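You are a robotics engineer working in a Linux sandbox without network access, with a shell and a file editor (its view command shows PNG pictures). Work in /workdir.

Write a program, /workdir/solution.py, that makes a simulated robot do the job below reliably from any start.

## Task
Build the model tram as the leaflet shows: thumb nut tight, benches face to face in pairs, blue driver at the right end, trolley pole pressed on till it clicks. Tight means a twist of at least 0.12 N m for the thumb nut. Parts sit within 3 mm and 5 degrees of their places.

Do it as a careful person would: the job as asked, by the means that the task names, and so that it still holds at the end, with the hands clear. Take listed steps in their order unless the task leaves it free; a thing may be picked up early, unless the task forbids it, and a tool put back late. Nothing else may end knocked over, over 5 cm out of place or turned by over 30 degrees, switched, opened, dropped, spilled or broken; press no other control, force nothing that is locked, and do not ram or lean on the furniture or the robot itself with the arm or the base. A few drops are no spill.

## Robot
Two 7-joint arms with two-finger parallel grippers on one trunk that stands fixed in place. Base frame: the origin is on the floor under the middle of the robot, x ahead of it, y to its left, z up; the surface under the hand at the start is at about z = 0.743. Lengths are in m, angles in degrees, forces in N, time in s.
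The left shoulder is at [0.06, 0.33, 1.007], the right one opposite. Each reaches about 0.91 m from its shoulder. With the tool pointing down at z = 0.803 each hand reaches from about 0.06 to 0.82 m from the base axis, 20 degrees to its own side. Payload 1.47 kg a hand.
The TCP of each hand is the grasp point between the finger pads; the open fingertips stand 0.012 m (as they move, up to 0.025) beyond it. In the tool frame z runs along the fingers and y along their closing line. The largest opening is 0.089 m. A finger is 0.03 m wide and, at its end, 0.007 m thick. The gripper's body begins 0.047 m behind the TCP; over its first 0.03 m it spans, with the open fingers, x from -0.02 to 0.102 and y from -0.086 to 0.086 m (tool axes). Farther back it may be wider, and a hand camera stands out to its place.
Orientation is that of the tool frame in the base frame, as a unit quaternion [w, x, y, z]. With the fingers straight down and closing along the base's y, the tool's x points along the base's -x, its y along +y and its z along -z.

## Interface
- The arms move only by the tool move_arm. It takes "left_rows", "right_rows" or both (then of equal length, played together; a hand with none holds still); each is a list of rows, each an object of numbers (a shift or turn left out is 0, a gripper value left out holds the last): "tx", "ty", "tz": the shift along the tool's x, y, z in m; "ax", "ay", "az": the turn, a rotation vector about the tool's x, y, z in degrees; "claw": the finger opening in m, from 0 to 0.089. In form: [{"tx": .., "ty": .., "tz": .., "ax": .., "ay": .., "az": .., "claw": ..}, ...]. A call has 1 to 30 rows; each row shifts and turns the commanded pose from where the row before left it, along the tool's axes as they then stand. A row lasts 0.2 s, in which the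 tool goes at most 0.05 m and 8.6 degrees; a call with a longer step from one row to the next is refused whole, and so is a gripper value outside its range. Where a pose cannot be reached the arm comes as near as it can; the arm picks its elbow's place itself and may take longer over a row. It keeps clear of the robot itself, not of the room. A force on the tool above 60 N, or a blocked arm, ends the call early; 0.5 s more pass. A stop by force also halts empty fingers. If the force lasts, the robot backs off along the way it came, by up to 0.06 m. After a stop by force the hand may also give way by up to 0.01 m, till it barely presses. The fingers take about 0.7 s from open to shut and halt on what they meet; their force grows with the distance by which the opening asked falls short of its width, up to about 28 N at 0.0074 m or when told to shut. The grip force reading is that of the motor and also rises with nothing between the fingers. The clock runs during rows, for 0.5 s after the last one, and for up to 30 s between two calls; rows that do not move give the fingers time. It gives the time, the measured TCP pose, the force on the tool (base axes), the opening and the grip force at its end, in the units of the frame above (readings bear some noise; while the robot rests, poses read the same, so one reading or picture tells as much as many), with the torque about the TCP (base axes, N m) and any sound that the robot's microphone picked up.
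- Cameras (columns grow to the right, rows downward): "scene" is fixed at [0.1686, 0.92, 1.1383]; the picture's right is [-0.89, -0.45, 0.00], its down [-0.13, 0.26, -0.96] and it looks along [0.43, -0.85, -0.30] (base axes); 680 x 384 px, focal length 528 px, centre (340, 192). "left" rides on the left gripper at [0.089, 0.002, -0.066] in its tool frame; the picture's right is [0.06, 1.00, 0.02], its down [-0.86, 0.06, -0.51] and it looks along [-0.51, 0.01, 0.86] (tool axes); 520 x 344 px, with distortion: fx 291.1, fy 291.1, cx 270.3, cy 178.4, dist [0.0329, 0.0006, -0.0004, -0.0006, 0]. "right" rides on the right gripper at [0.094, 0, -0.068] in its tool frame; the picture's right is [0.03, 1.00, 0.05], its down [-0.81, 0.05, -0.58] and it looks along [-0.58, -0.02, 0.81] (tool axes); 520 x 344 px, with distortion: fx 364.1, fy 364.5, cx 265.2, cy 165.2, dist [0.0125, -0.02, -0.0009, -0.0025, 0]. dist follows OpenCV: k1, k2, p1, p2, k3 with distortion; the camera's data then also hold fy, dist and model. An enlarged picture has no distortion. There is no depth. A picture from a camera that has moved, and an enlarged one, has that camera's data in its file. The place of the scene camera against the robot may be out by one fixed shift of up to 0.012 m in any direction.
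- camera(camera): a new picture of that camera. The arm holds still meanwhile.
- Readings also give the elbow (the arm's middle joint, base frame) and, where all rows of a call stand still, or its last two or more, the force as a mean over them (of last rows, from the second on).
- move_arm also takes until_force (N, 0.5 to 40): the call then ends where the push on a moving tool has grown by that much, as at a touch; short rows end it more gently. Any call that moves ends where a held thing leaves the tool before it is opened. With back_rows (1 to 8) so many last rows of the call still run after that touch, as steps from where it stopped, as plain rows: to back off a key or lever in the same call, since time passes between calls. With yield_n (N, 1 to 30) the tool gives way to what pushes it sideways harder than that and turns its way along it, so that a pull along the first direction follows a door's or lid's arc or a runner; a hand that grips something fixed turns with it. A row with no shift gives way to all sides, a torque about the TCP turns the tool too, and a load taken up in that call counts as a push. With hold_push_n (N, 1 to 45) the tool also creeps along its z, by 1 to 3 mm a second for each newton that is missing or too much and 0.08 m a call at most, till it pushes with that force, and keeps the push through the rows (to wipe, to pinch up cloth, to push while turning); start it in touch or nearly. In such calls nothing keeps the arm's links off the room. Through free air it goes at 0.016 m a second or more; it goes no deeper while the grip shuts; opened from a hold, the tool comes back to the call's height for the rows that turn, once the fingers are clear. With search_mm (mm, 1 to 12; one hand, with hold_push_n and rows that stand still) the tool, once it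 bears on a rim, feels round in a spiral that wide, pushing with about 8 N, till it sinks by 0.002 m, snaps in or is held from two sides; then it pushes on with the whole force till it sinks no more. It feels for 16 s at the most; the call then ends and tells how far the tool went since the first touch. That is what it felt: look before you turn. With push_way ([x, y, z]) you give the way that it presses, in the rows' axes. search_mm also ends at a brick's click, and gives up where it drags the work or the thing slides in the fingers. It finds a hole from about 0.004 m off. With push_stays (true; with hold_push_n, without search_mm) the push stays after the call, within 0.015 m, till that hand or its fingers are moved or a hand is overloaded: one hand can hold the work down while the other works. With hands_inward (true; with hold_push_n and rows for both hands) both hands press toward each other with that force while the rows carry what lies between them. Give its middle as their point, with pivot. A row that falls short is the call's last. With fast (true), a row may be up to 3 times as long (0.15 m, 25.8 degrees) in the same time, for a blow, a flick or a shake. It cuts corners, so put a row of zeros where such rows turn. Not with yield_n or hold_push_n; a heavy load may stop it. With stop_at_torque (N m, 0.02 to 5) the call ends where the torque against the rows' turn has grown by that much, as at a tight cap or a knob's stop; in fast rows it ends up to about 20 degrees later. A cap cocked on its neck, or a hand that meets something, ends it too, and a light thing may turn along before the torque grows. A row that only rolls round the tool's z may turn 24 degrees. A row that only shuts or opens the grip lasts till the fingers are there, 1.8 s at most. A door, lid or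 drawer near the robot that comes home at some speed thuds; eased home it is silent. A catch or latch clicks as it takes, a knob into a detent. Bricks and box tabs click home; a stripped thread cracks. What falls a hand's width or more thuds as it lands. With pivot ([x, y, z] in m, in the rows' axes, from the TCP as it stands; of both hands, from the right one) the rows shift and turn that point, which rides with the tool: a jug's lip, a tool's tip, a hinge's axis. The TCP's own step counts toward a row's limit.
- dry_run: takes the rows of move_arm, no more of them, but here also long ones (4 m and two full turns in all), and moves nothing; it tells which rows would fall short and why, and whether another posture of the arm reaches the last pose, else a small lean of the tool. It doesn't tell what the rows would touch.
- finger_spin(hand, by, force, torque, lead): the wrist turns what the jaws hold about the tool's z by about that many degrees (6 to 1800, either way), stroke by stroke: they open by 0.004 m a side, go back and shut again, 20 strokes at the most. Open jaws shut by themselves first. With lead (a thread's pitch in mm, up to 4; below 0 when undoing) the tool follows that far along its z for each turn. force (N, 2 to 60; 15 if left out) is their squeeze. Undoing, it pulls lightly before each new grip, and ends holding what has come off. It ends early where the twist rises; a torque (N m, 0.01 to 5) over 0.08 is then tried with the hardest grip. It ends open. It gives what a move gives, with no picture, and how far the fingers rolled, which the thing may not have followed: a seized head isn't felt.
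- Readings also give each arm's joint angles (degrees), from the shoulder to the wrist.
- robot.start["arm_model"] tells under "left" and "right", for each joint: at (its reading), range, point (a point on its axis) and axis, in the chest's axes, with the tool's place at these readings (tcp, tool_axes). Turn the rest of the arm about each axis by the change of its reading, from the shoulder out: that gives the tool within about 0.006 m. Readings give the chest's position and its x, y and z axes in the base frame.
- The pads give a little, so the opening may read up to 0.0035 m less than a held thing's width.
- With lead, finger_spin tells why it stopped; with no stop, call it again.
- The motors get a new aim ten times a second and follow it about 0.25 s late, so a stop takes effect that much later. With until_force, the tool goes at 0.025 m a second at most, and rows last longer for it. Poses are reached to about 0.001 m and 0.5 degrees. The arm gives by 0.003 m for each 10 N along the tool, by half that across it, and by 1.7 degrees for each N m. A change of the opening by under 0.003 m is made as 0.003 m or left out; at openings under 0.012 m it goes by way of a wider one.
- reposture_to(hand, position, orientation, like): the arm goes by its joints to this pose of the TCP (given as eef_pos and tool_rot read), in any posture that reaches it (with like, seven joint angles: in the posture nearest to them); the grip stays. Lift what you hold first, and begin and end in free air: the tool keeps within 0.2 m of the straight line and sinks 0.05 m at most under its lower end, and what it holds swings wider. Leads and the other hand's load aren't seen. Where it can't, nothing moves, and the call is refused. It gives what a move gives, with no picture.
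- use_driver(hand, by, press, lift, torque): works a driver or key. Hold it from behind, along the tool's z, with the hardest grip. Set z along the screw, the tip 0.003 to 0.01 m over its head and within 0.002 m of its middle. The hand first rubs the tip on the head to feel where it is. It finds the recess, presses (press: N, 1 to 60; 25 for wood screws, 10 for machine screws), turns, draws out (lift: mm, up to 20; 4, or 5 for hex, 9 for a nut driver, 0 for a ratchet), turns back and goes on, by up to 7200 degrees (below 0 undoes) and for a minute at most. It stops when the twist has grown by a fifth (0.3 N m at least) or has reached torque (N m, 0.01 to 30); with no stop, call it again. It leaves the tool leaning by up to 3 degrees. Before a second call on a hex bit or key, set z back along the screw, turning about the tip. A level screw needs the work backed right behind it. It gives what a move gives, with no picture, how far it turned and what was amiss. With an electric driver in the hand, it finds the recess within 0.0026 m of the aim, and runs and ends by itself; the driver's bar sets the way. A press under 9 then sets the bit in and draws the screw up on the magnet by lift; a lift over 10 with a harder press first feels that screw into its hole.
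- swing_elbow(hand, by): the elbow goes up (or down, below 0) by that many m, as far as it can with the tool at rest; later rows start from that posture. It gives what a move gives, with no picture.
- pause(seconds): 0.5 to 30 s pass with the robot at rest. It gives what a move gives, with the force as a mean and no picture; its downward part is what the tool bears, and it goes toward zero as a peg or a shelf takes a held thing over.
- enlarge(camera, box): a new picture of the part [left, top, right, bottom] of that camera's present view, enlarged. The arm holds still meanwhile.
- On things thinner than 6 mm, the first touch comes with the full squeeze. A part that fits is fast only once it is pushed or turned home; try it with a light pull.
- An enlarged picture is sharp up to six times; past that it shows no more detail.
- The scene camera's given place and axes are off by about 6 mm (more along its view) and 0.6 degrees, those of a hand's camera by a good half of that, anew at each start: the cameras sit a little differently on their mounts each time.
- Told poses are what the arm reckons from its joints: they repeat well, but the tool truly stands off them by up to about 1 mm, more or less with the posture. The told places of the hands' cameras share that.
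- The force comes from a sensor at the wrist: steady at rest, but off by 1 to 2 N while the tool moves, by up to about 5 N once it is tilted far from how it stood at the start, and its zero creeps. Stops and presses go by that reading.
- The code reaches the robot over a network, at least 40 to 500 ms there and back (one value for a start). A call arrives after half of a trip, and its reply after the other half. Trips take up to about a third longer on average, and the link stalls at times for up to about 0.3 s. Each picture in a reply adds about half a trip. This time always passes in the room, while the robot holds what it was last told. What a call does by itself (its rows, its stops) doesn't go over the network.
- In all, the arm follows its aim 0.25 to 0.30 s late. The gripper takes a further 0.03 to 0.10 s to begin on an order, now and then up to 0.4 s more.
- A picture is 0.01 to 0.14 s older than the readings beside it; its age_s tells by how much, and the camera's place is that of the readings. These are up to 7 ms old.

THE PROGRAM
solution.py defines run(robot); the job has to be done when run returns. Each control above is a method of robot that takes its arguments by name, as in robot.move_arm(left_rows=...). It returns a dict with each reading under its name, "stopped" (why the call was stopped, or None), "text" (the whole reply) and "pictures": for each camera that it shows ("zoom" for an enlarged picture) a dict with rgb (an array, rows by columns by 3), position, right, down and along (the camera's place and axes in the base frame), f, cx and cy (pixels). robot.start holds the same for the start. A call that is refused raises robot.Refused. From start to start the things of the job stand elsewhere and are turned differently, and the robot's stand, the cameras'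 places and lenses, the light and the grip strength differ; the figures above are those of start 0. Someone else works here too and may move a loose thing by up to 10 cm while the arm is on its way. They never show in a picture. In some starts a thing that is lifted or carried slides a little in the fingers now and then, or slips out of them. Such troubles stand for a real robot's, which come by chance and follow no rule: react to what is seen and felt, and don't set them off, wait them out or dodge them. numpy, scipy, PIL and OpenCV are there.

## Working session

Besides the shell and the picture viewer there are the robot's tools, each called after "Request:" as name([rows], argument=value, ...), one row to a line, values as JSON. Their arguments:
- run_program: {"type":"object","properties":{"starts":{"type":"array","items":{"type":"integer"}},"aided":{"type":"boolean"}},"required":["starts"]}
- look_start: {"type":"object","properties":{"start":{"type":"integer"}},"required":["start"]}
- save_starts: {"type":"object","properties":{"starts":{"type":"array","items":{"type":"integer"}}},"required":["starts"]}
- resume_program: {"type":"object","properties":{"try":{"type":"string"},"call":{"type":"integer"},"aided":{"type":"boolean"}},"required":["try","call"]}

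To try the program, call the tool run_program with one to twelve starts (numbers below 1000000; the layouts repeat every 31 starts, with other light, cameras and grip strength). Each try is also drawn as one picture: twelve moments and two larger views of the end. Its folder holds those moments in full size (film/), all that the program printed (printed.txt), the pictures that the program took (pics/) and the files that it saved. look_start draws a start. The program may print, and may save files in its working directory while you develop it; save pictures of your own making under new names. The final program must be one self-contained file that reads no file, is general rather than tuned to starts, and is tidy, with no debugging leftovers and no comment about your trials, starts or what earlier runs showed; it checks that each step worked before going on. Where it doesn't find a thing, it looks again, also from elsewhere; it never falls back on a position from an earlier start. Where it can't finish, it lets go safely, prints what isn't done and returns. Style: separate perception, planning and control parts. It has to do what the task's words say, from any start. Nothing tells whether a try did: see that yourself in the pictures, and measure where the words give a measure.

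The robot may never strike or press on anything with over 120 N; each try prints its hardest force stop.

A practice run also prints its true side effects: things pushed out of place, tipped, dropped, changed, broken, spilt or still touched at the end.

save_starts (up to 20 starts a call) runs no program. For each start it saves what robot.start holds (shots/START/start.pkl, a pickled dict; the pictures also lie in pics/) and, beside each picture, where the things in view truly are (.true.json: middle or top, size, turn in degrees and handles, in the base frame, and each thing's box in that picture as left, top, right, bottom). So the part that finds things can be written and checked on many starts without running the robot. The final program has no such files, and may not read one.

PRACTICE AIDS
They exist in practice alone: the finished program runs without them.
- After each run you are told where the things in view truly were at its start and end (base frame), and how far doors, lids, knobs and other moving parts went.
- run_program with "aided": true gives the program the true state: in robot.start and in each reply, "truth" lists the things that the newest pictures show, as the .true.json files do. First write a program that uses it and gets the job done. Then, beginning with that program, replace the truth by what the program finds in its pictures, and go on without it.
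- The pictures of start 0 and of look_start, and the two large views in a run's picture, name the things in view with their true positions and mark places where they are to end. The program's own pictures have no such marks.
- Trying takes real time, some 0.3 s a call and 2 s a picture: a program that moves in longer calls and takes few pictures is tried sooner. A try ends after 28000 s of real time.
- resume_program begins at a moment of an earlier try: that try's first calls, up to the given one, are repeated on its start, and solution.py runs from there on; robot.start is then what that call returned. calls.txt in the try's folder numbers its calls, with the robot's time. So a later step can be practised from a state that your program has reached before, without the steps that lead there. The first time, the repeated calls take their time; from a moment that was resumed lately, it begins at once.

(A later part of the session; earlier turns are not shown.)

```bash
cd /workdir && cat src/g_control.py src/h_eyes.py
```

```text
# ======================================================================================
# Control: one arm with its gripper and camera
# ======================================================================================

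class Setback(Exception):
    """A step did not work out; it may be tried again."""


class Changed(Setback):
    """A plan no longer fits what is seen."""


class Lost(Setback):
    """A part is no longer at the point where it was."""

    def __init__(self, reason, kind, point):
        super().__init__(reason)
        self.kind, self.point = kind, point


class GiveUp(Exception):
    """The job cannot be finished."""


def camera_pose(picture):
    left, _, right = np.linalg.svd(np.array([picture['right'], picture['down'], picture['along']]).T)
    pose = shift(*1000 * np.asarray(picture['position']))
    pose[:3, :3] = left @ right
    return pose


def rows_through(start, poses, stride=49.0, twist=8.5):
    """The rows of move_arm that lead from a pose through others, in steps of limited size."""
    rows = []
    for pose in poses:
        way = inv(start) @ pose
        rotation = rotvec_of(way)
        count = max(1, int(np.ceil(norm(way[:3, 3]) / stride - 1e-6)), int(np.ceil(norm(rotation) / twist)))
        for done in range(count):
            step = np.r_[apply(turn(-rotation * done / count), way[:3, 3]) / 1000, rotation] / count
            rows.append(dict(zip(('tx', 'ty', 'tz', 'ax', 'ay', 'az'), step.tolist())))
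        start = pose
    return rows


class Arm:
    """Moves one hand, keeping track of the pose it was told (aim) and the one it reads (pose)."""

    def __init__(self, robot, side):
        self.robot, self.side = robot, side
        self._read(robot.start)
        self.aim, self.offset = self.pose, np.zeros(6)
        self.lens = robot.start['pictures'].get(side) or robot.camera(camera=side)['pictures'][side]
        self.told_mount = inv(self.pose) @ camera_pose(self.lens)
        self.correction, self.green = np.eye(4), None
        self.load, self.width, self.parked = None, 0.0, False

    def _read(self, reply):
        side = self.side
        self.pose = shift(*1000 * np.asarray(reply[f'{side}_eef_pos']))
        self.pose[:3, :3] = Rotation.from_quat(np.roll(reply[f'{side}_tool_rot'], -1)).as_matrix()
        self.force = np.asarray(reply[f'{side}_ft_force'], float)
        self.torque = np.asarray(reply[f'{side}_ft_torque'], float)
        self.opening = 1000 * reply[f'{side}_opening']
        self.roll = SIDES[side] * reply[f'{side}_joint angles'][6]
        self.elbow = 1000 * np.asarray(reply[f'{side}_elbow'])
        self.stopped, self.text = reply['stopped'], reply['text']

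    @property
    def mount(self):
        return self.told_mount @ self.correction

    @property
    def carried(self):
        return self.load.at(self.pose @ self.load.pose)

    def play(self, rows, **options):
        """Runs rows, and tells whether all of them ran."""
        for first in range(0, len(rows), 30):
            self._read(self.robot.move_arm(**{f'{self.side}_rows': rows[first:first + 30]}, **options))
            if self.stopped:
                self.aim, self.offset = self.pose, np.zeros(6)
                return False
        return True

    def follow(self, poses, stride=49.0):
        """Goes through poses in free air."""
        rows = rows_through(self.aim, poses, stride) + [{}]
        self.aim, self.parked = poses[-1], False
        finished = self.play(rows)
        self.check_grip()
        if not finished:
            raise Setback(f'the {self.side} arm was stopped: {self.stopped}')
        miss = gap(self.pose, self.aim)
        if norm(miss[:3]) > 8 or norm(miss[3:]) > 3:
            self.aim = self.pose
            raise Setback(f'the {self.side} arm fell short')

    def can_follow(self, poses):
        some = [poses[k] for k in np.unique(np.linspace(0, len(poses) - 1, 28).round().astype(int))]
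        reply = self.robot.dry_run(**{f'{self.side}_rows': rows_through(self.aim, some, 2000, 180)})
        return 'every row is in reach' in reply['text']

    def settle(self, goal, tries=3):
        """Goes to a near goal, and learns from a few tries how far the arm stands off its aim there."""
        offsets = [gap(self.aim, self.pose)]
        for _ in range(tries):
            aim = nudge(goal, np.mean(offsets, 0))
            self.follow([shift(z=3) @ aim, aim, aim], 10)
            offsets.append(gap(self.aim, self.pose))
        self.offset = np.mean(offsets, 0)

    def feel(self, goal, stride, force=4.0):
        """Goes straight toward a near goal, and tells whether it touched something on the way."""
        aim = nudge(goal, self.offset)
        rows, self.aim = rows_through(self.aim, [aim], stride), aim
        finished = self.play(rows, until_force=force)
        self.check_grip()
        return not finished

    def raise_elbow(self):
        """Swings the elbow back up where it has drifted to a side."""
        way, elbow = unit(Posture(self.pose, self.side).wrist - shoulder(self.side)), self.elbow - shoulder(self.side)
        hinge = unit(np.cross(Z, way))
        if abs(heading((elbow @ np.cross(way, hinge), elbow @ hinge))) > 25:
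            self._read(self.robot.swing_elbow(hand=self.side, by=0.3))
            self.aim = self.pose

    def twist(self, angle, rate, **options):
        """Rolls the tool about its own axis, and tells whether it got all the way."""
        self.aim, count = self.aim @ turn(Z * angle), int(abs(angle) / rate) + 1
        return self.play([{'az': angle / count}] * count, **options)

    def set_opening(self, opening):
        self.play([{'claw': float(np.clip(opening, 0, WIDEST)) / 1000}])

    def holds(self):
        """Whether the fingers stand at the width of what they should hold."""
        return max(0.5, self.width - 3.5) < self.opening < self.width + 2

    def check_grip(self):
        if self.load and self.opening < min(3.0, 0.3 * self.width):
            dropped, self.load = self.carried, None
            raise Lost(f'the {dropped.kind} slipped out of the fingers', dropped.kind, dropped.middle)

    def picture(self, points=None):
        """A view through the hand's camera: all that it sees, or enlarged around points."""
        lens = self.lens
        size = np.array(lens['rgb'].shape[1::-1])
        low, high = np.zeros(2), size
        if points is not None:
            local = apply(inv(self.pose @ self.mount), points)
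            flat = np.clip(local[:, :2] / np.maximum(local[:, 2:], 1), -1.2, 1.2)
            pixels = flat * (1 + lens['dist'][0] * dot(flat, flat)) * lens['f'] + (lens['cx'], lens['cy'])
            low, high = np.clip(pixels.min(0) - 2, 0, size), np.clip(pixels.max(0) + 2, 0, size)
        half = size / 2 * np.clip(((high - low) / size).max(), 0.17, 1)
        middle = np.clip((low + high) / 2, half, size - half)
        box = np.rint(np.r_[middle - half, middle + half]).astype(int).tolist()
        picture = self.robot.enlarge(camera=self.side, box=box)['pictures']['zoom']
        view = View(picture, camera_pose(picture) @ self.correction, fingers_at(self.pose, self.opening), self.green)
        self.green = view.green
        return view


class Rig:
    """Both arms over the table: while one works, the other waits at its own side."""

    def __init__(self, robot, world):
        self.world, self.arms = world, {side: Arm(robot, side) for side in SIDES}

    def use(self, side):
        for arm in self.arms.values():
            if arm.side != side:
                self.park(arm)
        return self.arms[side]

    def nearest(self, point):
        return self.use('left' if point[1] > 0 else 'right')

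    def park(self, arm):
        if arm.parked:
            return
        table, outward = self.world.table, SIDES[arm.side]
        spots = [np.r_[apply(turn(Z * outward * angle), X * 370)[:2] + shoulder(arm.side)[:2], table.level + 230]
                 for angle in range(35, -20, -5)]
        self.reach_any(arm, (shift(*spot) @ DOWN for spot in spots if table.wall_gap(spot) > 130))
        arm.raise_elbow()
        arm.parked = True

    def reach_any(self, arm, goals, obstacles=()):
        """Goes over the things on the table to the first of some poses to which there is a way."""
        terrain = Terrain(self.world.table, [*self.world.bodies(), *obstacles])
        if not arm.load and terrain.headroom(arm.pose, arm.opening, arm.side, (8, 22)) > 8:
            arm.raise_elbow()
        for goal in itertools.islice(goals, 8):
            poses = terrain.route(arm, arm.aim, goal, arm.opening, arm.load)
            if poses and arm.can_follow(poses):
                return arm.follow(poses)
        raise Setback(f'the {arm.side} arm has no way to its goal')

    def reach(self, arm, goal, obstacles=()):
        self.reach_any(arm, [goal], obstacles)


# ======================================================================================
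# Control: looking at things
# ======================================================================================

class Eyes:
    """Carries the hand cameras to where they are needed and keeps the world up to date."""
    STATIONS = ((60, 90, 15), (290, -90, 22), (500, -90, 5))
    MORE_STATIONS = ((560, -60, 0), (400, 60, 25), (170, -60, 25), (0, 45, 15))
    CALIBRATION_VIEWS = ((115, 25), (70, -12), (20, 30), (-20, -12), (-70, 30), (-115, -5))

    def __init__(self, rig, world):
        self.rig, self.world, self.table = rig, world, world.table

    def _tour(self, side, stations):
        """Takes an arm to high places over its half of the table, and yields it at each."""
        arm, outward = self.rig.use(side), SIDES[side]
        arm.set_opening(WIDEST)
        for y, yaw, tilt in stations:
            with contextlib.suppress(Setback):
                self.rig.reach_any(arm, (viewpoint(arm.mount, np.array([620, outward * (y - inward), self.table.level]),
                                                   490, attitude(outward * yaw, tilt, 17), 0) for inward in (0, 60, 120)))
                yield arm

    def _look_at(self, arm, target, distance, yaw, tilt):
        self.rig.reach_any(arm, viewpoints(self.world.terrain(), arm, target, distance, yaw, tilt))

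    def get_bearings(self):
        """Finds the table's outline and height, and calibrates both cameras on the tram's floor."""
        self.table.shots, views, sightings = [], {side: [] for side in SIDES}, []
        for side in SIDES:
            self.rig.arms[side].correction = np.eye(4)
            for arm in self._tour(side, self.STATIONS):
                evidence = Evidence(arm.picture(), [])
                views[side].append(evidence.view)
                self.table.add(evidence)
                sightings += [Sighting(evidence, body, AT_ANY_LEVEL) for blob in evidence.blobs()
                              for _, body in guesses(evidence, blob, ['floor'], [self.table.level], False)[:1]]
        floor = max(sightings, key=lambda sighting: sighting.score * sighting.shown, default=None)
        if not floor or not floor.is_sound:
            raise Setback("the tram's floor was not seen")
        self.table.outline()
        levels = [self._calibrate(self.rig.use(side), floor.body) for side in reversed(SIDES)]
        for side, arm in self.rig.arms.items():
            for view in views[side]:
                view.pose = view.pose @ arm.correction
        self.table.level = np.mean(levels)
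        self.table.outline()

    def _calibrate(self, arm, floor):
        """Corrects an arm's camera from views all around the floor, and returns the height that it lies at."""
        fits = []
        for roll, tilt in self.CALIBRATION_VIEWS:
            yaw = heading(floor.middle - shoulder(arm.side)) + SIDES[arm.side] * roll
            self._look_at(arm, floor.middle, 230 + 4 * max(0, 10 - tilt), yaw, tilt)
            view = arm.picture(floor.hull)
            rough = Fit(floor, [view], freedom=AT_ANY_LEVEL, reach=14)
            fits.append(Fit(rough.body, [view], freedom=ANY_POSE, reach=2))
            floor = rough.body if fits[-1].quality > 0.6 else floor
        fits = [fit for fit in fits if fit.quality > 0.6]
        if len(fits) < 5:
            raise Setback(f'the {arm.side} camera could not be calibrated')
        arm.correction, pose = calibrate(fits)
        return pose[2, 3]

    def survey(self, wanted=None):
        """Looks over the whole table; for a wanted kind, more thoroughly and only till one is found."""
        for stations in (self.STATIONS, self.MORE_STATIONS) if wanted else (self.STATIONS,):
            for side in SIDES:
                for arm in self._tour(side, stations):
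                    self.scan(arm, wanted)
                    if self.world.of_kind(wanted):
                        return

    def search_near(self, kind, point):
        """Looks around a point, from several sides, till all loose parts of a kind are accounted for."""
        arm = self.rig.nearest(point)
        arm.set_opening(WIDEST)
        for around in (60, -60, 0):
            yaw = heading(point - shoulder(arm.side)) + around
            self._look_at(arm, np.r_[point[:2], self.table.level], 360, yaw, 15)
            self.scan(arm, kind)
            if not kind or len(self.world.of_kind(kind)) >= self.world.left_to_build(kind):
                return

    def scan(self, arm, toppled=None):
        """Takes in all that a camera sees from where it is; one kind of part may lie on any face."""
        world, level = self.world, self.table.level
        wide = Evidence(arm.picture(), world.known())
        world.loose = [body for body in world.loose if not wide.denies(body)]
        kinds = [kind for kind in COUNTS if world.left_to_build(kind)]
        wide.explain(world.known())
        for blob in wide.blobs():
            spot = wide.view.on_level(blob.mean(0), level)
            if not wide.is_worth_a_look(blob, spot) or self.table.edge_gap(spot) < 0:
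                continue
            corners = wide.view.on_level([blob.min(0) - 10, blob.max(0) + 10], level)
            sightings = recognise(Evidence(arm.picture(corners), world.known()), kinds, level, toppled)
            for sighting in sightings:
                world.note(sighting.body)
            wide.explain(world.known())
            if wide.covered[blob[:, 1], blob[:, 0]].mean() < 0.2:
                world.note(stray(wide.view, blob, level))

    def examine(self, body):
        """Looks closer where needed: at the side that a mark is on, or at how a lying thing leans."""
        if body.examined:
            return
        if body.kind in MARKS:
            self._read_mark(body)
        if body.pose[2, 2] < 0.99 and body.kind != 'wheelset':
            arm, views = self.rig.nearest(body.middle), []
            for around in (70, -70):
                self._look_at(arm, body.middle, 220, heading(body.middle - shoulder(arm.side)) + around, 10)
                views.append(arm.picture(body.surroundings(6)))
            body.pose = self._fit_or_forget(body, views, ANY_POSE / 4, 6)
        body.examined = True

    def _fit_or_forget(self, body, views, freedom, reach):
        fit = Fit(body, views, self.world.known(body), freedom, reach)
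        paints, _ = Evidence(views[-1], self.world.known(body)).rate(fit.body)
        if fit.quality + paints < 1.15:
            self.world.loose.remove(body)
            raise Lost(f'the {body.kind} is not where it was', body.kind, body.middle)
        return fit.pose

    def _read_mark(self, body):
        arm = self.rig.nearest(body.middle)
        arm.set_opening(WIDEST)
        outward = heading(body.middle - shoulder(arm.side))
        for face in sorted(ENDS, key=lambda face: abs(abs(wrap(heading(face * body.pose[:3, 1]) - outward)) - 110)):
            self._look_at(arm, apply(body.pose, face * body.shape.high * Y), 240, heading(face * body.pose[:3, 1]), 0)
            view, others = arm.picture(body.surroundings(6)), self.world.known(body)
            body.pose = self._fit_or_forget(body, [view], RESTING, 5)
            front, back = sorted((body.pose, body.pose @ ABOUT_FACE[body.kind]), key=lambda p: apply(inv(p), view.eye)[1])
            strength = mark_strength(view, body.at(front), others)
            if strength is not None:
                body.pose = Fit(body.at(front if strength > 0.3 else back), [view], others, RESTING, 2).pose
                return
        raise Setback(f'the front of the {body.kind} cannot be seen')

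    def locate(self, arm, body):
        """Finds the exact pose of a loose body in front of the hand."""
        looks_round = body.kind in FIGURES and abs(body.pose[2, 2]) > 0.9
        freedom = RESTING * (1, 1, 1, 1, 1, 0.001 if looks_round else 1)
        body.pose = self._fit_or_forget(body, [arm.picture(body.surroundings(10))], freedom, 7)

    def find_model(self):
        """Looks for the model from high above, in case that it was moved."""
        world, model = self.world, self.world.whole_model()
        arm = self.rig.nearest(model.middle)
        arm.set_opening(WIDEST)
        for around in (0, 50, -50):
            self._look_at(arm, model.middle, 420, heading(model.middle - shoulder(arm.side)) + around, 15)
            evidence = Evidence(arm.picture(), [body for body in world.known() if body not in world.model.values()])
            sighting = find_again(evidence, model)
            if sighting.is_sound:
                world.move_model(world.model['plinth'], sighting.body.pose)
                return
        raise Setback('the model cannot be found')

    def check_load(self, arm, views):
        """Finds how the held part sits in the fingers; it may have slid."""
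        held, others, axes = arm.carried, self.world.known(), arm.pose[:3, :3]
        steady = Fit(held, views, others, IN_FINGERS, 2, axes)
        slid = Fit(held, views, others, SLIDING, 10, axes)
        best = slid if slid.quality > steady.quality + 0.08 else steady
        if best.quality < 0.35 or not arm.holds():
            raise Setback(f'the {held.kind} does not sit right in the fingers')
        arm.load.pose = inv(arm.pose) @ best.pose

    def line_up(self, arm, seat, first):
        """Finds, in the same pictures, the held part and the part that it goes on."""
        base, held = self.world.model[seat.base], arm.carried
        views = [arm.picture()]
        if held.shape.radius < 50:
            views.append(arm.picture(np.vstack([held.hull, held.at(self.world.place_of(seat)).surroundings(8)])))
        self.check_load(arm, views)
        fit = Fit(base, views, [*self.world.known(base), arm.carried], *((NUDGED, 6) if first else (UNMOVED, 1.5)))
        if fit.quality > 0.55:
            self.world.move_model(base, fit.pose)
        elif first:
            raise Lost('the model is not where it was', 'plinth', base.middle)

    def check_seated(self, arm, seat):
        """Makes sure that a part which was let go sits in its place, in doubt from two more sides."""
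        part = self.world.model[seat.name]
        if self._is_seated(part, seat, [arm.picture(part.surroundings(20))]):
            return
        self.find_model()
        arm, views = self.rig.nearest(part.middle), []
        for around in (60, -60):
            self._look_at(arm, part.middle, 230, heading(part.middle - shoulder(arm.side)) + around, 10)
            views.append(arm.picture(part.surroundings(20)))
        if not self._is_seated(part, seat, views):
            del self.world.model[seat.name]
            fit = Fit(part, views, self.world.known(), ANY_POSE, 10)
            if fit.quality > 0.65:
                self.world.note(fit.body)
            raise Lost(f'the {seat.name} does not sit in its place', seat.kind, part.middle)

    def _is_seated(self, part, seat, views):
        world, base = self.world, self.world.model[seat.base]
        below = Fit(base, views, world.known(base), NUDGED, 4)
        if below.quality > 0.5 and below.count > 80:
            world.move_model(base, below.pose)
        snug, free = (Fit(part, views, world.known(part), freedom, reach) for freedom, reach in ((SEATED, 2), (LET_GO, 5)))
        fit = free if free.quality > snug.quality + 0.15 else snug
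        if fit.quality < 0.5 or not sits_at(fit.body, part.pose):
            return False
        part.pose = shift(*fit.pose[:2, 3], part.pose[2, 3]) @ turn(Z * (heading(fit.pose[:, 1]) - 90))
        return True
```

```bash
cd /workdir && cat src/i_hands.py src/j_job.py; cat dev/log.py dev/build.py dev/sl.sh dev/rv.py dev/ed.py dev/tr.py; nproc
```

```text
# ======================================================================================
# Control: taking, handing over, setting down and building in
# ======================================================================================

class Hands:
    """Carries out plans, checking each step by touch and by sight."""
    STROKE, PITCH, NUT_TORQUE = 240.0, 1.0, 0.17
    BEAR_DOWN = shift(z=-3.2)

    def __init__(self, rig, eyes, world):
        self.rig, self.eyes, self.world = rig, eyes, world

    def take(self, plan):
        arm, body = self.rig.use(plan.side), plan.body
        arm.set_opening(plan.width + SPREAD)
        expected = body.pose @ plan.grip
        self.rig.reach(arm, expected @ BACKED_OFF)
        self.eyes.locate(arm, body)
        if norm(gap(body.pose @ plan.grip, expected)) > 7:
            raise Changed(f'the {body.kind} lies a little differently')
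        self._grasp(arm, body, plan)
        self.world.loose.remove(body)
        arm.follow([shift(z=14) @ arm.aim], 5)
        return arm

    def _grasp(self, arm, body, plan):
        tool = body.pose @ plan.grip
        arm.settle(tool @ BACKED_OFF, 1)
        touched = arm.feel(tool @ shift(z=-5), 5) or arm.feel(tool, 1.5)
        if touched and norm(gap(arm.pose, tool)[:3]) > 3:
            self._back_off(arm)
            raise Setback(f'the fingers met something on their way to the {body.kind}')
        if touched:
            arm.follow([shift(z=1.5) @ arm.aim])
        arm.width = plan.width
        arm.set_opening(0)
        if not arm.holds():
            self._let_go(arm)
            raise Setback(f'the fingers did not close on the {body.kind}')
        nominal = inv(plan.grip)
        arm.load = body.at(nudge(nominal, gap(inv(arm.pose) @ tool, np.eye(4)) * (1, 0, 1, 0, 1, 0), np.zeros(3)))

    def _back_off(self, arm):
        arm.follow([arm.aim @ BACKED_OFF], 12)

    def _let_go(self, arm):
        arm.load = None
        arm.set_opening(arm.width + 10)
        self._back_off(arm)

    def hand_over(self, giver, plan):
        """Lets the other hand take the held part, and returns that arm."""
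        onward, taker = plan.onward, self.rig.arms[plan.onward.side]
        self.eyes.check_load(giver, [giver.picture(giver.carried.surroundings(10))])
        self.rig.reach(giver, plan.goal @ inv(giver.load.pose))
        taker.set_opening(onward.width + SPREAD)
        hand = Body('hand', giver.pose, hand_at(round(giver.opening)).shape)
        self.rig.reach(taker, giver.carried.pose @ onward.grip @ BACKED_OFF, [hand, giver.carried])
        views = [arm.picture(giver.carried.surroundings(10)) for arm in (giver, taker)]
        views[1].fingers += views[0].fingers
        self.eyes.check_load(giver, views)
        self._grasp(taker, giver.carried, onward)
        self._let_go(giver)
        giver.follow([shift(0, 70 * SIDES[giver.side], 30) @ giver.aim])
        return self.rig.use(taker.side)

    def set_down(self, arm, goal):
        """Stands the held part on the table."""
        self.rig.reach(arm, shift(z=22) @ goal @ inv(arm.load.pose))
        self.eyes.check_load(arm, [arm.picture(arm.carried.surroundings(10))])
        arm.settle(shift(z=10) @ goal @ inv(arm.load.pose), 1)
        self._lower(arm, goal).examined = True

    def put_away(self, arm):
        """Frees a hand after a setback, feeling its way down from well above the table."""
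        goals = itertools.islice(Planner(self.world, arm.load).set_downs(arm), 0, None, 12)
        self.rig.reach_any(arm, (shift(z=40) @ goal @ inv(arm.load.pose) for goal in goals))
        return self._lower(arm, shift(z=-40) @ arm.aim @ arm.load.pose)

    def _lower(self, arm, goal):
        arm.feel(shift(z=-5) @ goal @ inv(arm.load.pose), 1.5, 3)
        body = arm.load.at(shift(*(arm.carried.pose - goal)[:2, 3]) @ goal)
        self.world.note(body)
        self._let_go(arm)
        return body

    def build_in(self, arm, seat, plan):
        """Brings the held part over its seat, lowers it in and lets go."""
        likeness = inv(plan.goal) @ self.world.place_of(seat)
        arm.load.pose = arm.load.pose @ likeness
        self.rig.reach_any(arm, lookouts(self.world, arm, seat))
        self.eyes.line_up(arm, seat, True)
        if not is_grip_usable(seat.kind, gap(arm.load.pose, inv(plan.grip) @ likeness)):
            raise Setback(f'the {seat.name} slid too far in the fingers')
        entry = best_entry(arm, self.world.place_of(seat))
        hover = self._tool_over(arm, seat, seat.depth + 4, slanted(entry, (-1.5, -1.5)))
        arm.settle(shift(z=arm.pose[2, 3] - hover[2, 3]) @ hover, 1)
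        if arm.feel(hover, 4):
            raise Setback(f'the {seat.name} met something above its place')
        self._insert(arm, seat, entry)
        if seat.kind == 'nut':
            self._tighten(arm, seat)
        if seat.kind == 'pole':
            self._press_on(arm, seat)
        self.world.model[seat.name] = Body(seat.kind, self.world.place_of(seat))
        self._let_go(arm)
        self.eyes.check_seated(arm, seat)
        if seat.kind == 'nut':
            self.eyes.find_model()

    def _tool_over(self, arm, seat, height, slant=np.eye(4)):
        return shift(z=height) @ self.world.place_of(seat) @ slant @ inv(arm.load.pose)

    def _height(self, arm, seat):
        return arm.carried.pose[2, 3] - self.world.place_of(seat)[2, 3]

    def _insert(self, arm, seat, entry):
        """Lowers the part till it bears, and makes sure that it has sunk as far as it goes without force."""
        for leeway, aside in ((1.5, 0), (2.2, 0), (1.5, 1.2), (3, -1.2)):
            self.eyes.line_up(arm, seat, False)
            if entry:
                self._slip_in(arm, seat, entry, leeway)
                arm.feel(self._tool_over(arm, seat, -5), 1.5)
            else:
                arm.settle(self._tool_over(arm, seat, seat.depth + 3, shift(aside)), 2)
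                arm.feel(self._tool_over(arm, seat, -5, shift(aside)), 1.5)
            if self._height(arm, seat) < LOOSE_HEIGHTS.get(seat.kind, 0) + 2:
                return
            arm.follow([shift(z=4) @ arm.aim])
        raise Setback(f'the {seat.name} does not go in')

    def _slip_in(self, arm, seat, entry, leeway):
        """Dips a corner of the foot into its pocket, then slides it to each wall in turn and rights it there."""
        offsets, shares = [-leeway, -leeway], [1, 1]
        slants = [slanted(entry, offsets)]
        dipped = self._tool_over(arm, seat, 0, slants[0])
        arm.settle(shift(z=seat.depth + 2.5) @ dipped, 1)
        arm.feel(shift(z=-3) @ dipped, 1.2, 3)
        height = arm.pose[2, 3] - dipped[2, 3] + (0.8 if seat.kind == 'roof' else -1.0)
        for k in range(len(entry)):
            for offsets[k], shares[k] in ((leeway / 2, 1), (leeway, 0), (0, 0)):
                slants.append(slanted(entry, offsets, shares))
        arm.follow([nudge(self._tool_over(arm, seat, height, slant), arm.offset) for slant in slants], 1)

    def _tighten(self, arm, seat):
        """Turns the nut down its post, stroke by stroke, till the wrist has twice felt it tight."""
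        height, was_tight = self._height(arm, seat), False
        for _ in range(20):
            arm.set_opening(arm.width + 10)
            arm.twist(30 * round((arm.roll - self.STROKE / 2) / 30), 23)
            arm.settle(shift(*self.world.place_of(seat)[:3, 3] + Z * height - arm.carried.pose[:3, 3]) @ arm.pose, 1)
            roll, rate = arm.roll, 2 if was_tight else 4 if height < 1.5 else 20
            is_tight = self._stroke(arm, rate)
            if is_tight and was_tight and height < 2:
                # The wrist springs back a little at a stop, so the last touch goes forward without one.
                arm.follow([self.BEAR_DOWN @ arm.aim])
                arm.twist(7, 2)
                return
            height, was_tight = max(0.0, height - self.PITCH * (roll - arm.roll) / 360), is_tight
        self._let_go(arm)
        raise GiveUp('the thumb nut does not get tight')

    def _stroke(self, arm, rate):
        """Turns the nut, bearing down so that the plinth stays put; tells whether the twist reached its mark."""
        unloaded = arm.torque[2]
        arm.set_opening(0)
        arm.follow([self.BEAR_DOWN @ arm.aim])
        missing = np.clip(self.NUT_TORQUE - (arm.torque[2] - unloaded), 0.08, 0.3)
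        return not arm.twist(self.STROKE, rate, stop_at_torque=float(missing)) and 'torque' in arm.stopped

    def _press_on(self, arm, seat):
        self._height(arm, seat)
        arm.feel(shift(z=-25) @ arm.pose, 1, 40)
        self._height(arm, seat)


# ======================================================================================
# The job
# ======================================================================================

class Job:
    """Takes the leaflet's steps in their order, trying each again after a setback."""
    ROUGH_TABLE_LEVEL = 743.0

    def __init__(self, robot):
        self.robot, self.world = robot, World(Table(self.ROUGH_TABLE_LEVEL))
        self.rig = Rig(robot, self.world)
        self.eyes = Eyes(self.rig, self.world)
        self.hands = Hands(self.rig, self.eyes, self.world)
        self.failed = []

    def build(self):
        self.persist(self.look_around)
        self.persist(self.set_up_plinth)
        for seat in SEATS:
            self.persist(functools.partial(self.advance, seat))

    def persist(self, step):
        """Repeats a step till it tells that it is done, clearing up after each setback."""
        self.failed, pending = [], []
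        for _ in range(20):
            try:
                if pending:
                    self.recover(pending[0], len(pending))
                    pending = []
                if step():
                    return
            except (Setback, self.robot.Refused) as setback:
                print('Setback:', setback)
                pending.append(setback)
        raise GiveUp('a step keeps failing')

    def recover(self, setback, attempt):
        """Frees the hands, and looks at what may have changed."""
        lost = [(setback.kind, setback.point)] if isinstance(setback, Lost) else []
        for arm in self.rig.arms.values():
            if arm.load:
                body = self.hands.put_away(self.rig.use(arm.side))
                lost.append((body.kind, body.middle))
        if attempt > 2 or isinstance(setback, Changed):
            return
        if self.world.model:
            self.eyes.find_model()
        for kind, point in lost or [(None, tool[:3, 3]) for _, tool in self.failed[-1:]]:
            self.eyes.search_near(kind, point)

    def look_around(self):
        self.eyes.get_bearings()
        self.eyes.survey()
        return True

    def find(self, kind):
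        """The loose parts of a kind."""
        if not self.world.of_kind(kind):
            self.eyes.survey(kind)
        if not self.world.of_kind(kind):
            raise GiveUp(f'no {kind} can be found')
        for body in self.world.of_kind(kind):
            self.eyes.examine(body)
        return self.world.of_kind(kind)

    def set_up_plinth(self):
        """One move toward having the plinth where both arms can build on it."""
        world, plinth = self.world, self.find('plinth')[0]
        places, costs = work_places(world, plinth)
        place = places[[costs.argmin()]]
        world.reserved = [Body('stray', place[0], Shape([block(300, 150, (0, 5), 'wood')]))]
        if costs.argmin() == 0:
            world.loose.remove(plinth)
            world.model['plinth'] = plinth
            return True
        blocker = next((body for body in world.loose if body is not plinth and in_the_way(body, place)[0]), None)
        if blocker:
            self.move_aside(blocker)
        else:
            self.carry_out(self.untried(Planner(world, plinth).moves(plinth, place, np.zeros(1))))
        return False

    def move_aside(self, body, kept_free=()):
        self.eyes.examine(body)
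        planner = Planner(self.world, body, kept_free=kept_free)
        self.carry_out(self.untried(planner.moves(body, *planner.spots(body, [body.pose[2, :3]]))))

    def advance(self, seat):
        """One move toward having a part in its seat."""
        if seat.name in self.world.model:
            self.eyes.check_seated(self.rig.nearest(self.world.place_of(seat)[:3, 3]), seat)
            return True
        bodies = self.find(seat.kind)
        plans = [self.untried(Planner(self.world, body).plans(body, seat)) for body in bodies]
        if any(plans):
            self.carry_out(min(filter(None, plans), key=lambda plan: plan.cost), seat)
            return seat.name in self.world.model
        for body in bodies:
            neighbours = [other for other in self.world.loose if other is not body and other.kind not in FIXTURES]
            for other in sorted(neighbours, key=lambda other: norm(other.middle - body.middle))[:5]:
                if self.untried(Planner(self.world, body, other).plans(body, seat)):
                    self.move_aside(other, [Body('stray', shift(*body.middle), Shape([rod(320, 1, 'wood')]))])
                    return False
        raise GiveUp(f'no {seat.kind} can be reached')

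    def untried(self, plans):
        """The first of some plans whose grip has not failed twice."""
        def failures(plan):
            return sum(side == plan.side and norm(gap(tool, plan.body.pose @ plan.grip)) < 12 for side, tool in self.failed)

        return next((plan for plan in plans if failures(plan) < 2), None)

    def carry_out(self, plan, seat=None):
        if not plan:
            raise GiveUp('there is no way to make room')
        self.failed.append((plan.side, plan.body.pose @ plan.grip))
        arm = self.hands.take(plan)
        if plan.onward:
            arm, plan = self.hands.hand_over(arm, plan), plan.onward
        if plan.to_seat:
            self.hands.build_in(arm, seat, plan)
        else:
            self.hands.set_down(arm, plan.goal)
        self.failed.pop()

    def finish(self):
        """Sets down what is still held, takes both hands clear and tells how the job stands."""
        for arm in sorted(self.rig.arms.values(), key=lambda arm: not arm.load):
            for _ in range(3):
                with contextlib.suppress(Setback, self.robot.Refused):
                    if arm.load:
                        self.hands.put_away(arm)
                    self.rig.park(arm)
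        missing = [seat.name for seat in SEATS if seat.name not in self.world.model]
        print('Not done: ' + ', '.join(missing) if missing else 'The tram is built.')


def run(robot):
    job = Job(robot)
    try:
        job.build()
    except GiveUp as reason:
        print('Giving up:', reason)
    job.finish()


# ---------------- dev logging ----------------
import pickle, time, traceback, sys, base64, zlib
np.set_printoptions(precision=2,suppress=True,linewidth=220)
_L={'n':0,'t':0,'views':[],'truth':{}}
def log(*a): print(f"[{_L['n']} {_L['t']:.0f}s]",*a,file=_L['f'],flush=True)
class Proxy:
    def __init__(s,r): s._r=r; s.start=r.start; s.Refused=r.Refused
    def __getattr__(s,name):
        def call(**k):
            _L['n']+=1
            try: r=getattr(s._r,name)(**k)
            except s.Refused as e: log('REFUSED',name,e); raise
            _L['t']=r.get('time_s',_L['t']); tr=r.get('truth')
            if tr: _L['truth']=tr
            std=('time_s','left_','right_','chest','truth','left joints allow','right joints allow')
            extra=[l for l in r['text'].splitlines() if l.strip() and not l.startswith(std)]
            if name in('finger_spin',) or name=='dry_run' and 'every row is in reach' not in r['text'] or name=='move_arm' and (r['stopped'] and 'until_force' not in k and 'stop_at_torque' not in k or any(w in ' '.join(extra) for w in ('ound','reach','left the','leant','search','slid'))): log('   <',name,' | '.join(extra)[:420])
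            return r
        return call
def _wrap(cls,name,before=None,after=None):
    old=getattr(cls,name)
    def new(*a,**k):
        if before: before(*a,**k)
        r=old(*a,**k)
        if after: after(r,*a,**k)
        return r
    setattr(cls,name,new)
def _pack(b): return b and (b.kind,b.pose,None if b.shape is SHAPES.get(b.kind) else [(s.points,s.paint) for s in b.shape.solids],b.examined)
def _unpack(p):
    if not p: return None
    b=Body(p[0],p[1],p[2] and Shape([Solid(*s) for s in p[2]])); b.examined=p[3]; return b
def _state(job):
    w=job.world; t=w.table
    return dict(loose=[_pack(b) for b in w.loose],model={k:_pack(b) for k,b in w.model.items()},reserved=[_pack(b) for b in w.reserved],table=(t.level,t.frame,t.low,t.high,_pack(t.leaflet)),
      arms={s:dict(aim=a.aim,correction=a.correction,green=a.green,load=_pack(a.load),width=a.width,parked=a.parked) for s,a in job.rig.arms.items()})
def _restore(job,st):
    w=job.world; t=w.table; w.loose=[_unpack(p) for p in st['loose']]; w.model={k:_unpack(p) for k,p in st['model'].items()}; w.reserved=[_unpack(p) for p in st['reserved']]
    t.level,t.frame,t.low,t.high,l=st['table']; t.leaflet=_unpack(l)
    for s,d in st['arms'].items(): job.rig.arms[s].__dict__.update(d); job.rig.arms[s].load=_unpack(d['load'])
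def _pic(v,a,*_):
    v.n=_L['n']; _L['views'].append(dict(n=v.n,side=a.side,f=v.f,cx=v.centre[0]+.5,cy=v.centre[1]+.5,pose=v.pose,tool=a.pose,opening=a.opening,green=v.green,tag=sys._getframe(2).f_code.co_name,state=_state(_L['job']),truth=_L['truth']))
_wrap(Arm,'picture',after=_pic)
def _fit(r,f,body,views,*a,**k):
    who=sys._getframe(2).f_code.co_name
    if who!='__init__':
        g=gap(f.pose,body.pose,body.shape.middle); log(f'    fit {who} {body.kind} q={f.quality:.2f} n={f.count}',f.axes.T@g)
_wrap(Fit,'__init__',after=_fit)
_wrap(World,'note',before=lambda w,b: log('    note',b.kind,b.middle.round(),round(heading(b.pose[:,0])),b.pose[2,:3]))
_wrap(Job,'__init__',after=lambda r,j,*a: _L.update(job=j))
_wrap(Job,'carry_out',before=lambda j,p,seat=None: p and log('PLAN',seat and seat.name,p.side,p.body.kind,p.body.middle.round(),f'cost {p.cost:.1f} w{p.width} lean {angle_between((p.body.pose@p.grip)[:3,2],-Z):.0f}','seat' if p.to_seat else 'handover' if p.onward else p.goal[:3,3].round()))
_wrap(Job,'recover',before=lambda j,s,n: log('SETBACK',s,n))
_wrap(Job,'advance',before=lambda j,s: _L['states'].__setitem__(_L['n'],_state(j)))
_wrap(Hands,'_height',after=lambda r,h,a,s: log(f'  HEIGHT {s.name} {r:.2f} F',a.force,'T',a.torque,'off',apply(inv(h.world.place_of(s)),a.carried.pose[:3,3])))
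_wrap(Hands,'_grasp',after=lambda r,h,a,b,p: log(f'  grasp {a.opening:.1f}/{p.width}',gap(a.load.pose,inv(p.grip)),a.force))
_wrap(Arm,'settle',after=lambda r,a,g,t=3: t>1 and log('    settled',gap(a.pose,g),'offset',a.offset))
_wrap(Eyes,'_calibrate',after=lambda r,e,a,f: log('CAL',a.side,round(r,2),gap(a.correction,np.eye(4))))
_wrap(Table,'outline',after=lambda r,T: log('TABLE',round(heading(T.frame[:,0]),1),T.frame[:2,3],T.low,T.high,T.leaflet and T.leaflet.middle))
_wrap(Arm,'twist',before=lambda a,*_,**k: setattr(a,'_f',a.force),after=lambda r,a,*_,**k: k and log('    spun',a.pose[:3,3],round(a.opening,1),a._f,a.force,a.torque,a.roll,a.stopped))
_wrap(Arm,'feel',after=lambda r,a,g,s,f=4: a.load and s<2 and log('    felt',r,f'{a.pose[2,3]-g[2,3]:.2f} above goal; xy',(a.pose-g)[:2,3],'F',a.force))
_wrap(Hands,'_slip_in',after=lambda r,h,a,s,e,l: log('    slipped in: F',a.force,'at',apply(inv(h.world.place_of(s)),a.carried.pose[:3,3])))
_ms=mark_strength
def mark_strength(*a):
    r=_ms(*a); log('    mark',a[1].kind,r); return r
_run=run
def run(robot):
    _L.update(f=open('log.txt','w'),states={},n=0,views=[]); t0=time.time()
    try:
        if 'STATE' in globals():
            _L['n']=STATE_N; job=Job(Proxy(robot)); _restore(job,pickle.loads(zlib.decompress(base64.b64decode(STATE))))
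            if 'experiment' in globals(): experiment(job)
            else:
                try:
                    for seat in SEATS:
                        if seat.name not in job.world.model: job.persist(functools.partial(job.advance,seat))
                except GiveUp as e: print('Giving up',e)
                job.finish()
        else: _run(Proxy(robot))
    except Exception:
        log(traceback.format_exc()); print(traceback.format_exc()[-1200:])
    finally:
        log('END real',round(time.time()-t0),'cpu',round(time.process_time()))
        pickle.dump(_L['views'],open('views.pkl','wb')); pickle.dump(_L['states'],open('states.pkl','wb'))
import sys,glob,pickle,zlib,base64,ast,builtins,symtable
# usage: build.py [extra files appended...] [RUNDIR:N to embed saved state]
src=''.join(open(f).read() for f in sorted(glob.glob('/workdir/src/*.py')))
for f in sys.argv[1:]:
    if ':' in f:
        d,n=f.split(':'); st=pickle.load(open(glob.glob(f'/workdir/runs/{d}*/states.pkl')[0],'rb'))[int(n)]
        src+=f'\nSTATE_N={n}\nSTATE={base64.b64encode(zlib.compress(pickle.dumps(st)))!r}\n'
    else: src+='\n\n'+open(f).read()
open('/workdir/solution.py','w').write(src); g={'__name__':'__main__'}; exec(compile(src,'solution.py','exec'),g); print(len(src.splitlines()),'lines')
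def walk(t):
    for s in t.get_symbols():
        if t.get_name()!='top' and s.is_global() and s.is_referenced() and s.get_name() not in g and not hasattr(builtins,s.get_name()) and s.get_name() not in('STATE','STATE_N','experiment'): print('UNDEFINED',s.get_name(),'in',t.get_name())
    for c in t.get_children(): walk(c)
walk(symtable.symtable(src,'s','exec'))
#!/bin/bash
# short log
grep -h "PLAN\|SETBACK\|HEIGHT\|END\|REFUSED\|Error\|   <\|CAL" /workdir/runs/$1*/log.txt | sed 's/ T \[[^]]*\]//; s/F \[[^]]*\]//; s/  */ /g' | cut -c1-${2:-150}
# run views: from rv import *; R=Run('016'); v=R.view(246); v.world, v.arm
from lib import *
def _unpack(p):
    if not p: return None
    b=Body(p[0],p[1].copy(),p[2] and Shape([Solid(*s) for s in p[2]])); b.examined=p[3]; return b
def world_of(st):
    t=Table(0); w=World(t); w.loose=[_unpack(p) for p in st['loose']]; w.model={k:_unpack(p) for k,p in st['model'].items()}; w.reserved=[_unpack(p) for p in st['reserved']]
    t.level,t.frame,t.low,t.high,l=st['table']; t.leaflet=_unpack(l); return w
class Run:
    def __init__(s,name):
        s.dir=sorted(glob.glob(f'/workdir/runs/{name}') or glob.glob(f'/workdir/runs/{name}*'))[0]; s.meta={d['n']:d for d in pickle.load(open(s.dir+'/views.pkl','rb'))}; s.states=pickle.load(open(s.dir+'/states.pkl','rb'))
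        fs=sorted(glob.glob(s.dir+'/pics/*zoom.png'),key=lambda f:int(os.path.basename(f).split('_')[0])); s.files=dict(zip(s.meta,fs[len(fs)-len(s.meta):]))
        if abs(len(fs)-len(s.meta))>1: print('pictures',len(fs),'views',len(s.meta))
    def view(s,n):
        d=dict(s.meta[n]); d['rgb']=cv2.imdecode(d['png'],1) if 'png' in d else cv2.imread(s.files[n])[...,::-1].copy()
        v=View(d,d['pose'],fingers_at(d['tool'],d['opening']),d['green']); v.n=n; v.tag=d['tag']; v.side=d['side']; v.tool=d['tool']; v.opening=d['opening']; v.world=world_of(d['state']); v.truth=d['truth']; v.arm=d['state']['arms'][v.side]
        l=_unpack(v.arm['load']); v.held=l and l.at(v.tool@l.pose); return v
if __name__=='__main__':
    R=Run(sys.argv[1]); ims=[]; ns=[]
    for a in sys.argv[2:]:
        if '-' in a: lo,hi=map(int,a.split('-')); ns+=[n for n in R.meta if lo<=n<=hi]
        else: ns.append(int(a))
    for n in ns:
        v=R.view(n); im=overlay(v,[] if os.environ.get('RAW') else [b for b in v.world.bodies()+[v.held] if b and b.kind!='leaflet'],scale=1,text=f'{n} {v.tag} {v.side}')
        k=float(os.environ.get('K',1)); ims.append(cv2.resize(im,None,fx=k,fy=k,interpolation=cv2.INTER_AREA))
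    sheet(ims,min(len(ims),int(3/k)))
def sub(path,a,b):
    path='/workdir/src/'+path if '/' not in path else path
    s=open(path).read(); assert s.count(a)==1,(path,s.count(a),a); open(path,'w').write(s.replace(a,b))
def between(path,a,b,new):
    path='/workdir/src/'+path if '/' not in path else path
    s=open(path).read(); i=s.index(a); j=s.index(b,i) if b else len(s); open(path,'w').write(s[:i]+new+s[j:])
import sys; from rv import *
R=Run(sys.argv[1]); last=None
for n,d in R.meta.items():
    s=[(t['centre'],t['tilt']) for t in d['truth'] if sys.argv[2] in t['name']]
    if s!=last: print(n,d['tag'],d['side'],d['tool'][:3,3].round(),round(heading(d['tool'][:,0])),s)
    last=s
2
```

```bash
cd /workdir && cat dev/lib.py dev/t7.py dev/t10.py && python3 dev/build.py dev/log.py 025_start7:469 && ls runs && tail -5 runs/025_start7/calls.txt | cut -c1-200; sed -n 464,472p runs/025_start7/calls.txt | cut -c1-160
```

```text
import sys, pickle, glob, time, os
np_files=os.environ.get('SRC')
def _load(files):
    for f in files: exec(compile(open(f).read(),f,'exec'),globals())
if os.path.exists('/workdir/src/b_kit.py') and not os.environ.get('M0'): _load(sorted(glob.glob('/workdir/src/*.py')))
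else: _load(['/workdir/src/a_geometry.py','/workdir/dev/models0.py','/workdir/src/c_fit.py'])
np.set_printoptions(precision=2,suppress=True,linewidth=200)
def campose(pic):
    P=np.eye(4); U,_,Vt=np.linalg.svd(np.array([pic['right'],pic['down'],pic['along']]).T); P[:3,:3]=U@Vt; P[:3,3]=np.array(pic['position'])*1000; return P
def overlay(view,bodies,others=(),scale=2,text=''):
    im=(255*(view.rgb[...,::-1]/255.)**.6).astype('u1'); im=cv2.resize(im,None,fx=scale,fy=scale,interpolation=cv2.INTER_CUBIC)
    for b in bodies:
        fing=view.fingers; view.fingers=[f for f in fing if f is not b]
        t=Trace(view,b,[o for o in [*bodies,*others] if o is not b],1.3); view.fingers=fing
        if not len(t.points): continue
        s=t.support(b.pose)
        for p,q in zip(t.pixels,s):
            x,y=np.rint((p+.5)*scale-.5).astype(int); im[y:y+1+(scale>1),x:x+1+(scale>1)]=(0,255,0) if q>.5 else (255,0,255)
    cv2.putText(im,text,(3,12),0,0.45,(0,255,255),1)
    return im
def sheet(ims,cols,name='a'):
    H=max(i.shape[0] for i in ims); W=max(i.shape[1] for i in ims)
    ims=[np.pad(i,((0,H-i.shape[0]),(0,W-i.shape[1]),(0,0))) for i in ims]
    while len(ims)%cols: ims.append(ims[0]*0)
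    cv2.imwrite('/workdir/dev/v/'+name+'.png',np.vstack([np.hstack(ims[i:i+cols]) for i in range(0,len(ims),cols)]))
def load_views(path):
    out=[]
    for d in pickle.load(open(path,'rb')):
        d['rgb']=cv2.imdecode(d['png'],1); v=View(d,d['pose'],fingers_at(d['tool'],d['opening'])); v.tag=d['tag']; v.side=v.hand=d['side']; v.told=d['pose']; v.tool=d['tool']; out.append(v)
    return out
from t8 import *
for s in map(int,sys.argv[1:]):
    V,B,z=cached(s); t=time.time(); T=Table(z); W=World(T)
    for h in SIDES:
        g=[v for v in V if v.side==h][0].green
        for v in V:
            if v.side==h: v.green=g
    for v in V:
        if v.tag=='wide': T.add(Evidence(v,[]))
    T.outline(); print(s,'table',heading(T.frame[:,0]),T.frame[:2,3],T.low,T.high,'leaflet',T.leaflet and (heading(T.leaflet.pose[:,0]),apply(inv(T.frame),T.leaflet.middle),T.leaflet.shape.high-T.leaflet.shape.low))
    out=[]
    for v in V:
        if v.tag!='zoom': continue
        ev=Evidence(v,W.bodies())
        for x in recognise(ev,COUNTS,lambda k:[z+4] if k=='side' else [z],False):
            W.loose.append(x.body); m=[b for b in B if b.kind==x.body.kind]; e=''
            if m:
                b=min(m,key=lambda b:norm(b.middle-x.body.middle)); e=f' {norm(b.middle-x.body.middle):.1f}'+(f'/{wrap(heading(b.pose[:,0])-heading(x.body.pose[:,0])):.0f}' if b.kind in ONE_WAY else '')
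            out.append(f'{x.body.kind} {x.score:.2f}{e}')
    print(round(time.time()-t),'s',', '.join(out)); print('  missing',{k:n-len(W.of_kind(k)) for k,n in COUNTS.items() if n!=len(W.of_kind(k))})
# planner over all layouts (truth only: no nut, pole, fixtures)
from t5 import *
def fake_world(s):
    B=true_bodies(s); z=[b for b in B if b.kind=='floor'][0].pose[2,3]
    T=Table(z); T.frame=shift(min(b.hull[:,0].min() for b in B)-30); T.low=np.array([0,min(-640,min(b.hull[:,1].min() for b in B)-70)]); T.high=np.array([760,max(640,max(b.hull[:,1].max() for b in B)+70)])
    for b in B: b.pose[2,3]=z-b.shape.low[2]+(4 if b.kind=='side' else 0)
    W=World(T); W.loose=B; S=W.of_kind('side'); P=S[0].pose.copy(); P[:3,3]=(S[0].pose[:3,3]+S[1].pose[:3,3])/2-4*Z; B.append(Body('rack',P))
    return W
if __name__=='__main__':
  for s in map(int,sys.argv[1:]):
    t=time.time(); W=fake_world(s); pl=W.of_kind('plinth')[0]; out=[]
    places,costs=work_places(W,pl); k=costs.argmin()
    out.append(f'plinth {pl.middle[:2].round()} c{costs[0]:.1f}')
    if k:
        way=[b for b in W.loose if b is not pl and in_the_way(b,places[k:k+1])[0]]
        out.append(f'-> {places[k][:2,3]} c{costs[k]:.1f} clear {[b.kind for b in way]}')
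        W.reserved=[Body('stray',places[k],Shape([block(300,150,(0,5),'wood')]))]
        for b in way:
            P=Planner(W,b); m=P.moves(b,*P.spots(b,ups(b.kind,False)))
            if m: b.pose=m[0].goal
            else: out.append('CANNOT CLEAR')
        m=Planner(W,pl).moves(pl,places[k:k+1],np.zeros(1)); out.append(f'move {m[0].cost:.1f}' if m else 'NO MOVE'); pl.pose=places[k]; W.reserved=[]
    W.loose.remove(pl); W.model['plinth']=pl
    for seat in SEATS:
        txt=''
        for it in range(3):
            ps=[p for b in W.of_kind(seat.kind) for p in Planner(W,b).direct(b,seat)] or [p for b in W.of_kind(seat.kind) for p in itertools.islice(Planner(W,b).plans(b,seat),1)]
            if not ps:
                if W.of_kind(seat.kind): txt+='NONE'
                break
            p=min(ps,key=lambda p:p.cost); txt+=p.side[0].upper()+f'{p.cost:.0f}'
            if p.to_seat or p.onward: W.loose.remove(p.body); txt+='H' if p.onward else ''; break
            txt+=f'(lean{angle_between((p.body.pose@p.grip)[:3,2],-Z):.0f})>'; p.body.pose=p.goal
        if '>' in txt or 'NONE' in txt or 'H' in txt: out.append(seat.kind+':'+txt)
        W.model[seat.name]=Body(seat.kind,W.place_of(seat))
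    print(s,f'{time.time()-t:.0f}s',' '.join(out),flush=True)
2399 lines
003_start0
004_start0
006_start0
007_start4
008_start4
009_start4
010_start0
010_start1
011_start1
012_start12
012_start13
012_start2
012_start3
012_start5
012_start7
012_start8
012_start9
013_start2
014_start7
015_start7
016_start7
017_start7
018_start7
019_start7
020_start7
021_start7
022_start7
023_start7
024_start7
025_start3
025_start7
026_start3
027_start3
772 1345.9 s move_arm
773 1347.6 s move_arm
774 1347.8 s dry_run
775 1352.1 s move_arm
776 1353.5 s swing_elbow
464 893.1 s move_arm
465 893.3 s enlarge
466 895.0 s move_arm
467 897.4 s move_arm
468 898.5 s move_arm
469 900.2 s move_arm
470 904.2 s move_arm
471 904.4 s dry_run
472 910.6 s move_arm
```

Request:
resume_program(try="025_start7", call=469, aided=true)

```text
start 7: the program ran to its end; ended at 1692 s after 432 calls; force stops 0; side effects: none; picture: runs/028_start7/film.png
truly, at the start (base frame, m): cobbled plinth middle [0.623, -0.021, 0.78], turned -79.0 degrees; wheelset middle [0.61, -0.36, 0.759], turned 125.0 degrees; wheelset middle [0.425, -0.472, 0.759], turned -81.0 degrees; tram truck middle [0.483, 0.136, 0.761], turned -18.0 degrees; tram floor middle [0.462, -0.069, 0.752], turned 80.0 degrees; tram bench middle [0.442, 0.234, 0.763], turned 89.0 degrees; tram bench middle [0.601, -0.266, 0.763], turned -142.0 degrees; tram bench middle [0.48, -0.342, 0.763], turned 11.0 degrees; tram bench middle [0.445, 0.514, 0.763], turned -92.0 degrees; driver figure middle [0.663, -0.269, 0.768], turned -105.0 degrees; passenger figure middle [0.539, -0.187, 0.768], turned -116.0 degrees; tram side middle [0.52, 0.32, 0.78], turned -72.0 degrees; tram side middle [0.562, 0.334, 0.78], turned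 108.0 degrees; tram cab middle [0.439, -0.375, 0.776], turned -61.0 degrees; tram cab middle [0.571, -0.525, 0.776], turned -117.0 degrees; tram roof middle [0.772, 0.347, 0.764], turned 81.0 degrees
truly, at the end (base frame, m): cobbled plinth middle [0.622, -0.022, 0.78], turned -78.0 degrees; wheelset middle [0.617, 0.01, 0.776], turned 101.0 degrees; tram truck middle [0.622, -0.023, 0.785], turned -79.0 degrees; tram floor middle [0.621, -0.023, 0.796], turned 101.0 degrees; tram bench middle [0.627, -0.046, 0.81], turned -79.0 degrees; tram bench middle [0.611, 0.03, 0.81], turned -79.0 degrees; tram bench middle [0.632, -0.075, 0.81], turned 101.0 degrees; tram bench middle [0.617, 0.0, 0.81], turned 101.0 degrees; passenger figure middle [0.607, 0.05, 0.815], turned -58.0 degrees; tram side middle [0.601, -0.027, 0.823], turned -79.0 degrees; tram side middle [0.642, -0.019, 0.823], turned 101.0 degrees; tram cab middle [0.64, -0.116, 0.823], turned -79.0 degrees; tram cab middle [0.46, -0.04, 0.776], turned -149.0 degrees; tram roof middle [0.772, 0.347, 0.764], turned 81.0 degrees; destination box middle [0.757, -0.074, 0.757], turned -1.0 degrees; trolley pole middle [0.787, -0.277, 0.756], turned -74.0 degrees
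Setback: the left cab does not go in
Setback: the cab is not where it was
Giving up a step keeps failing
Not done: left cab, roof, right destination box, left destination box, trolley pole
```

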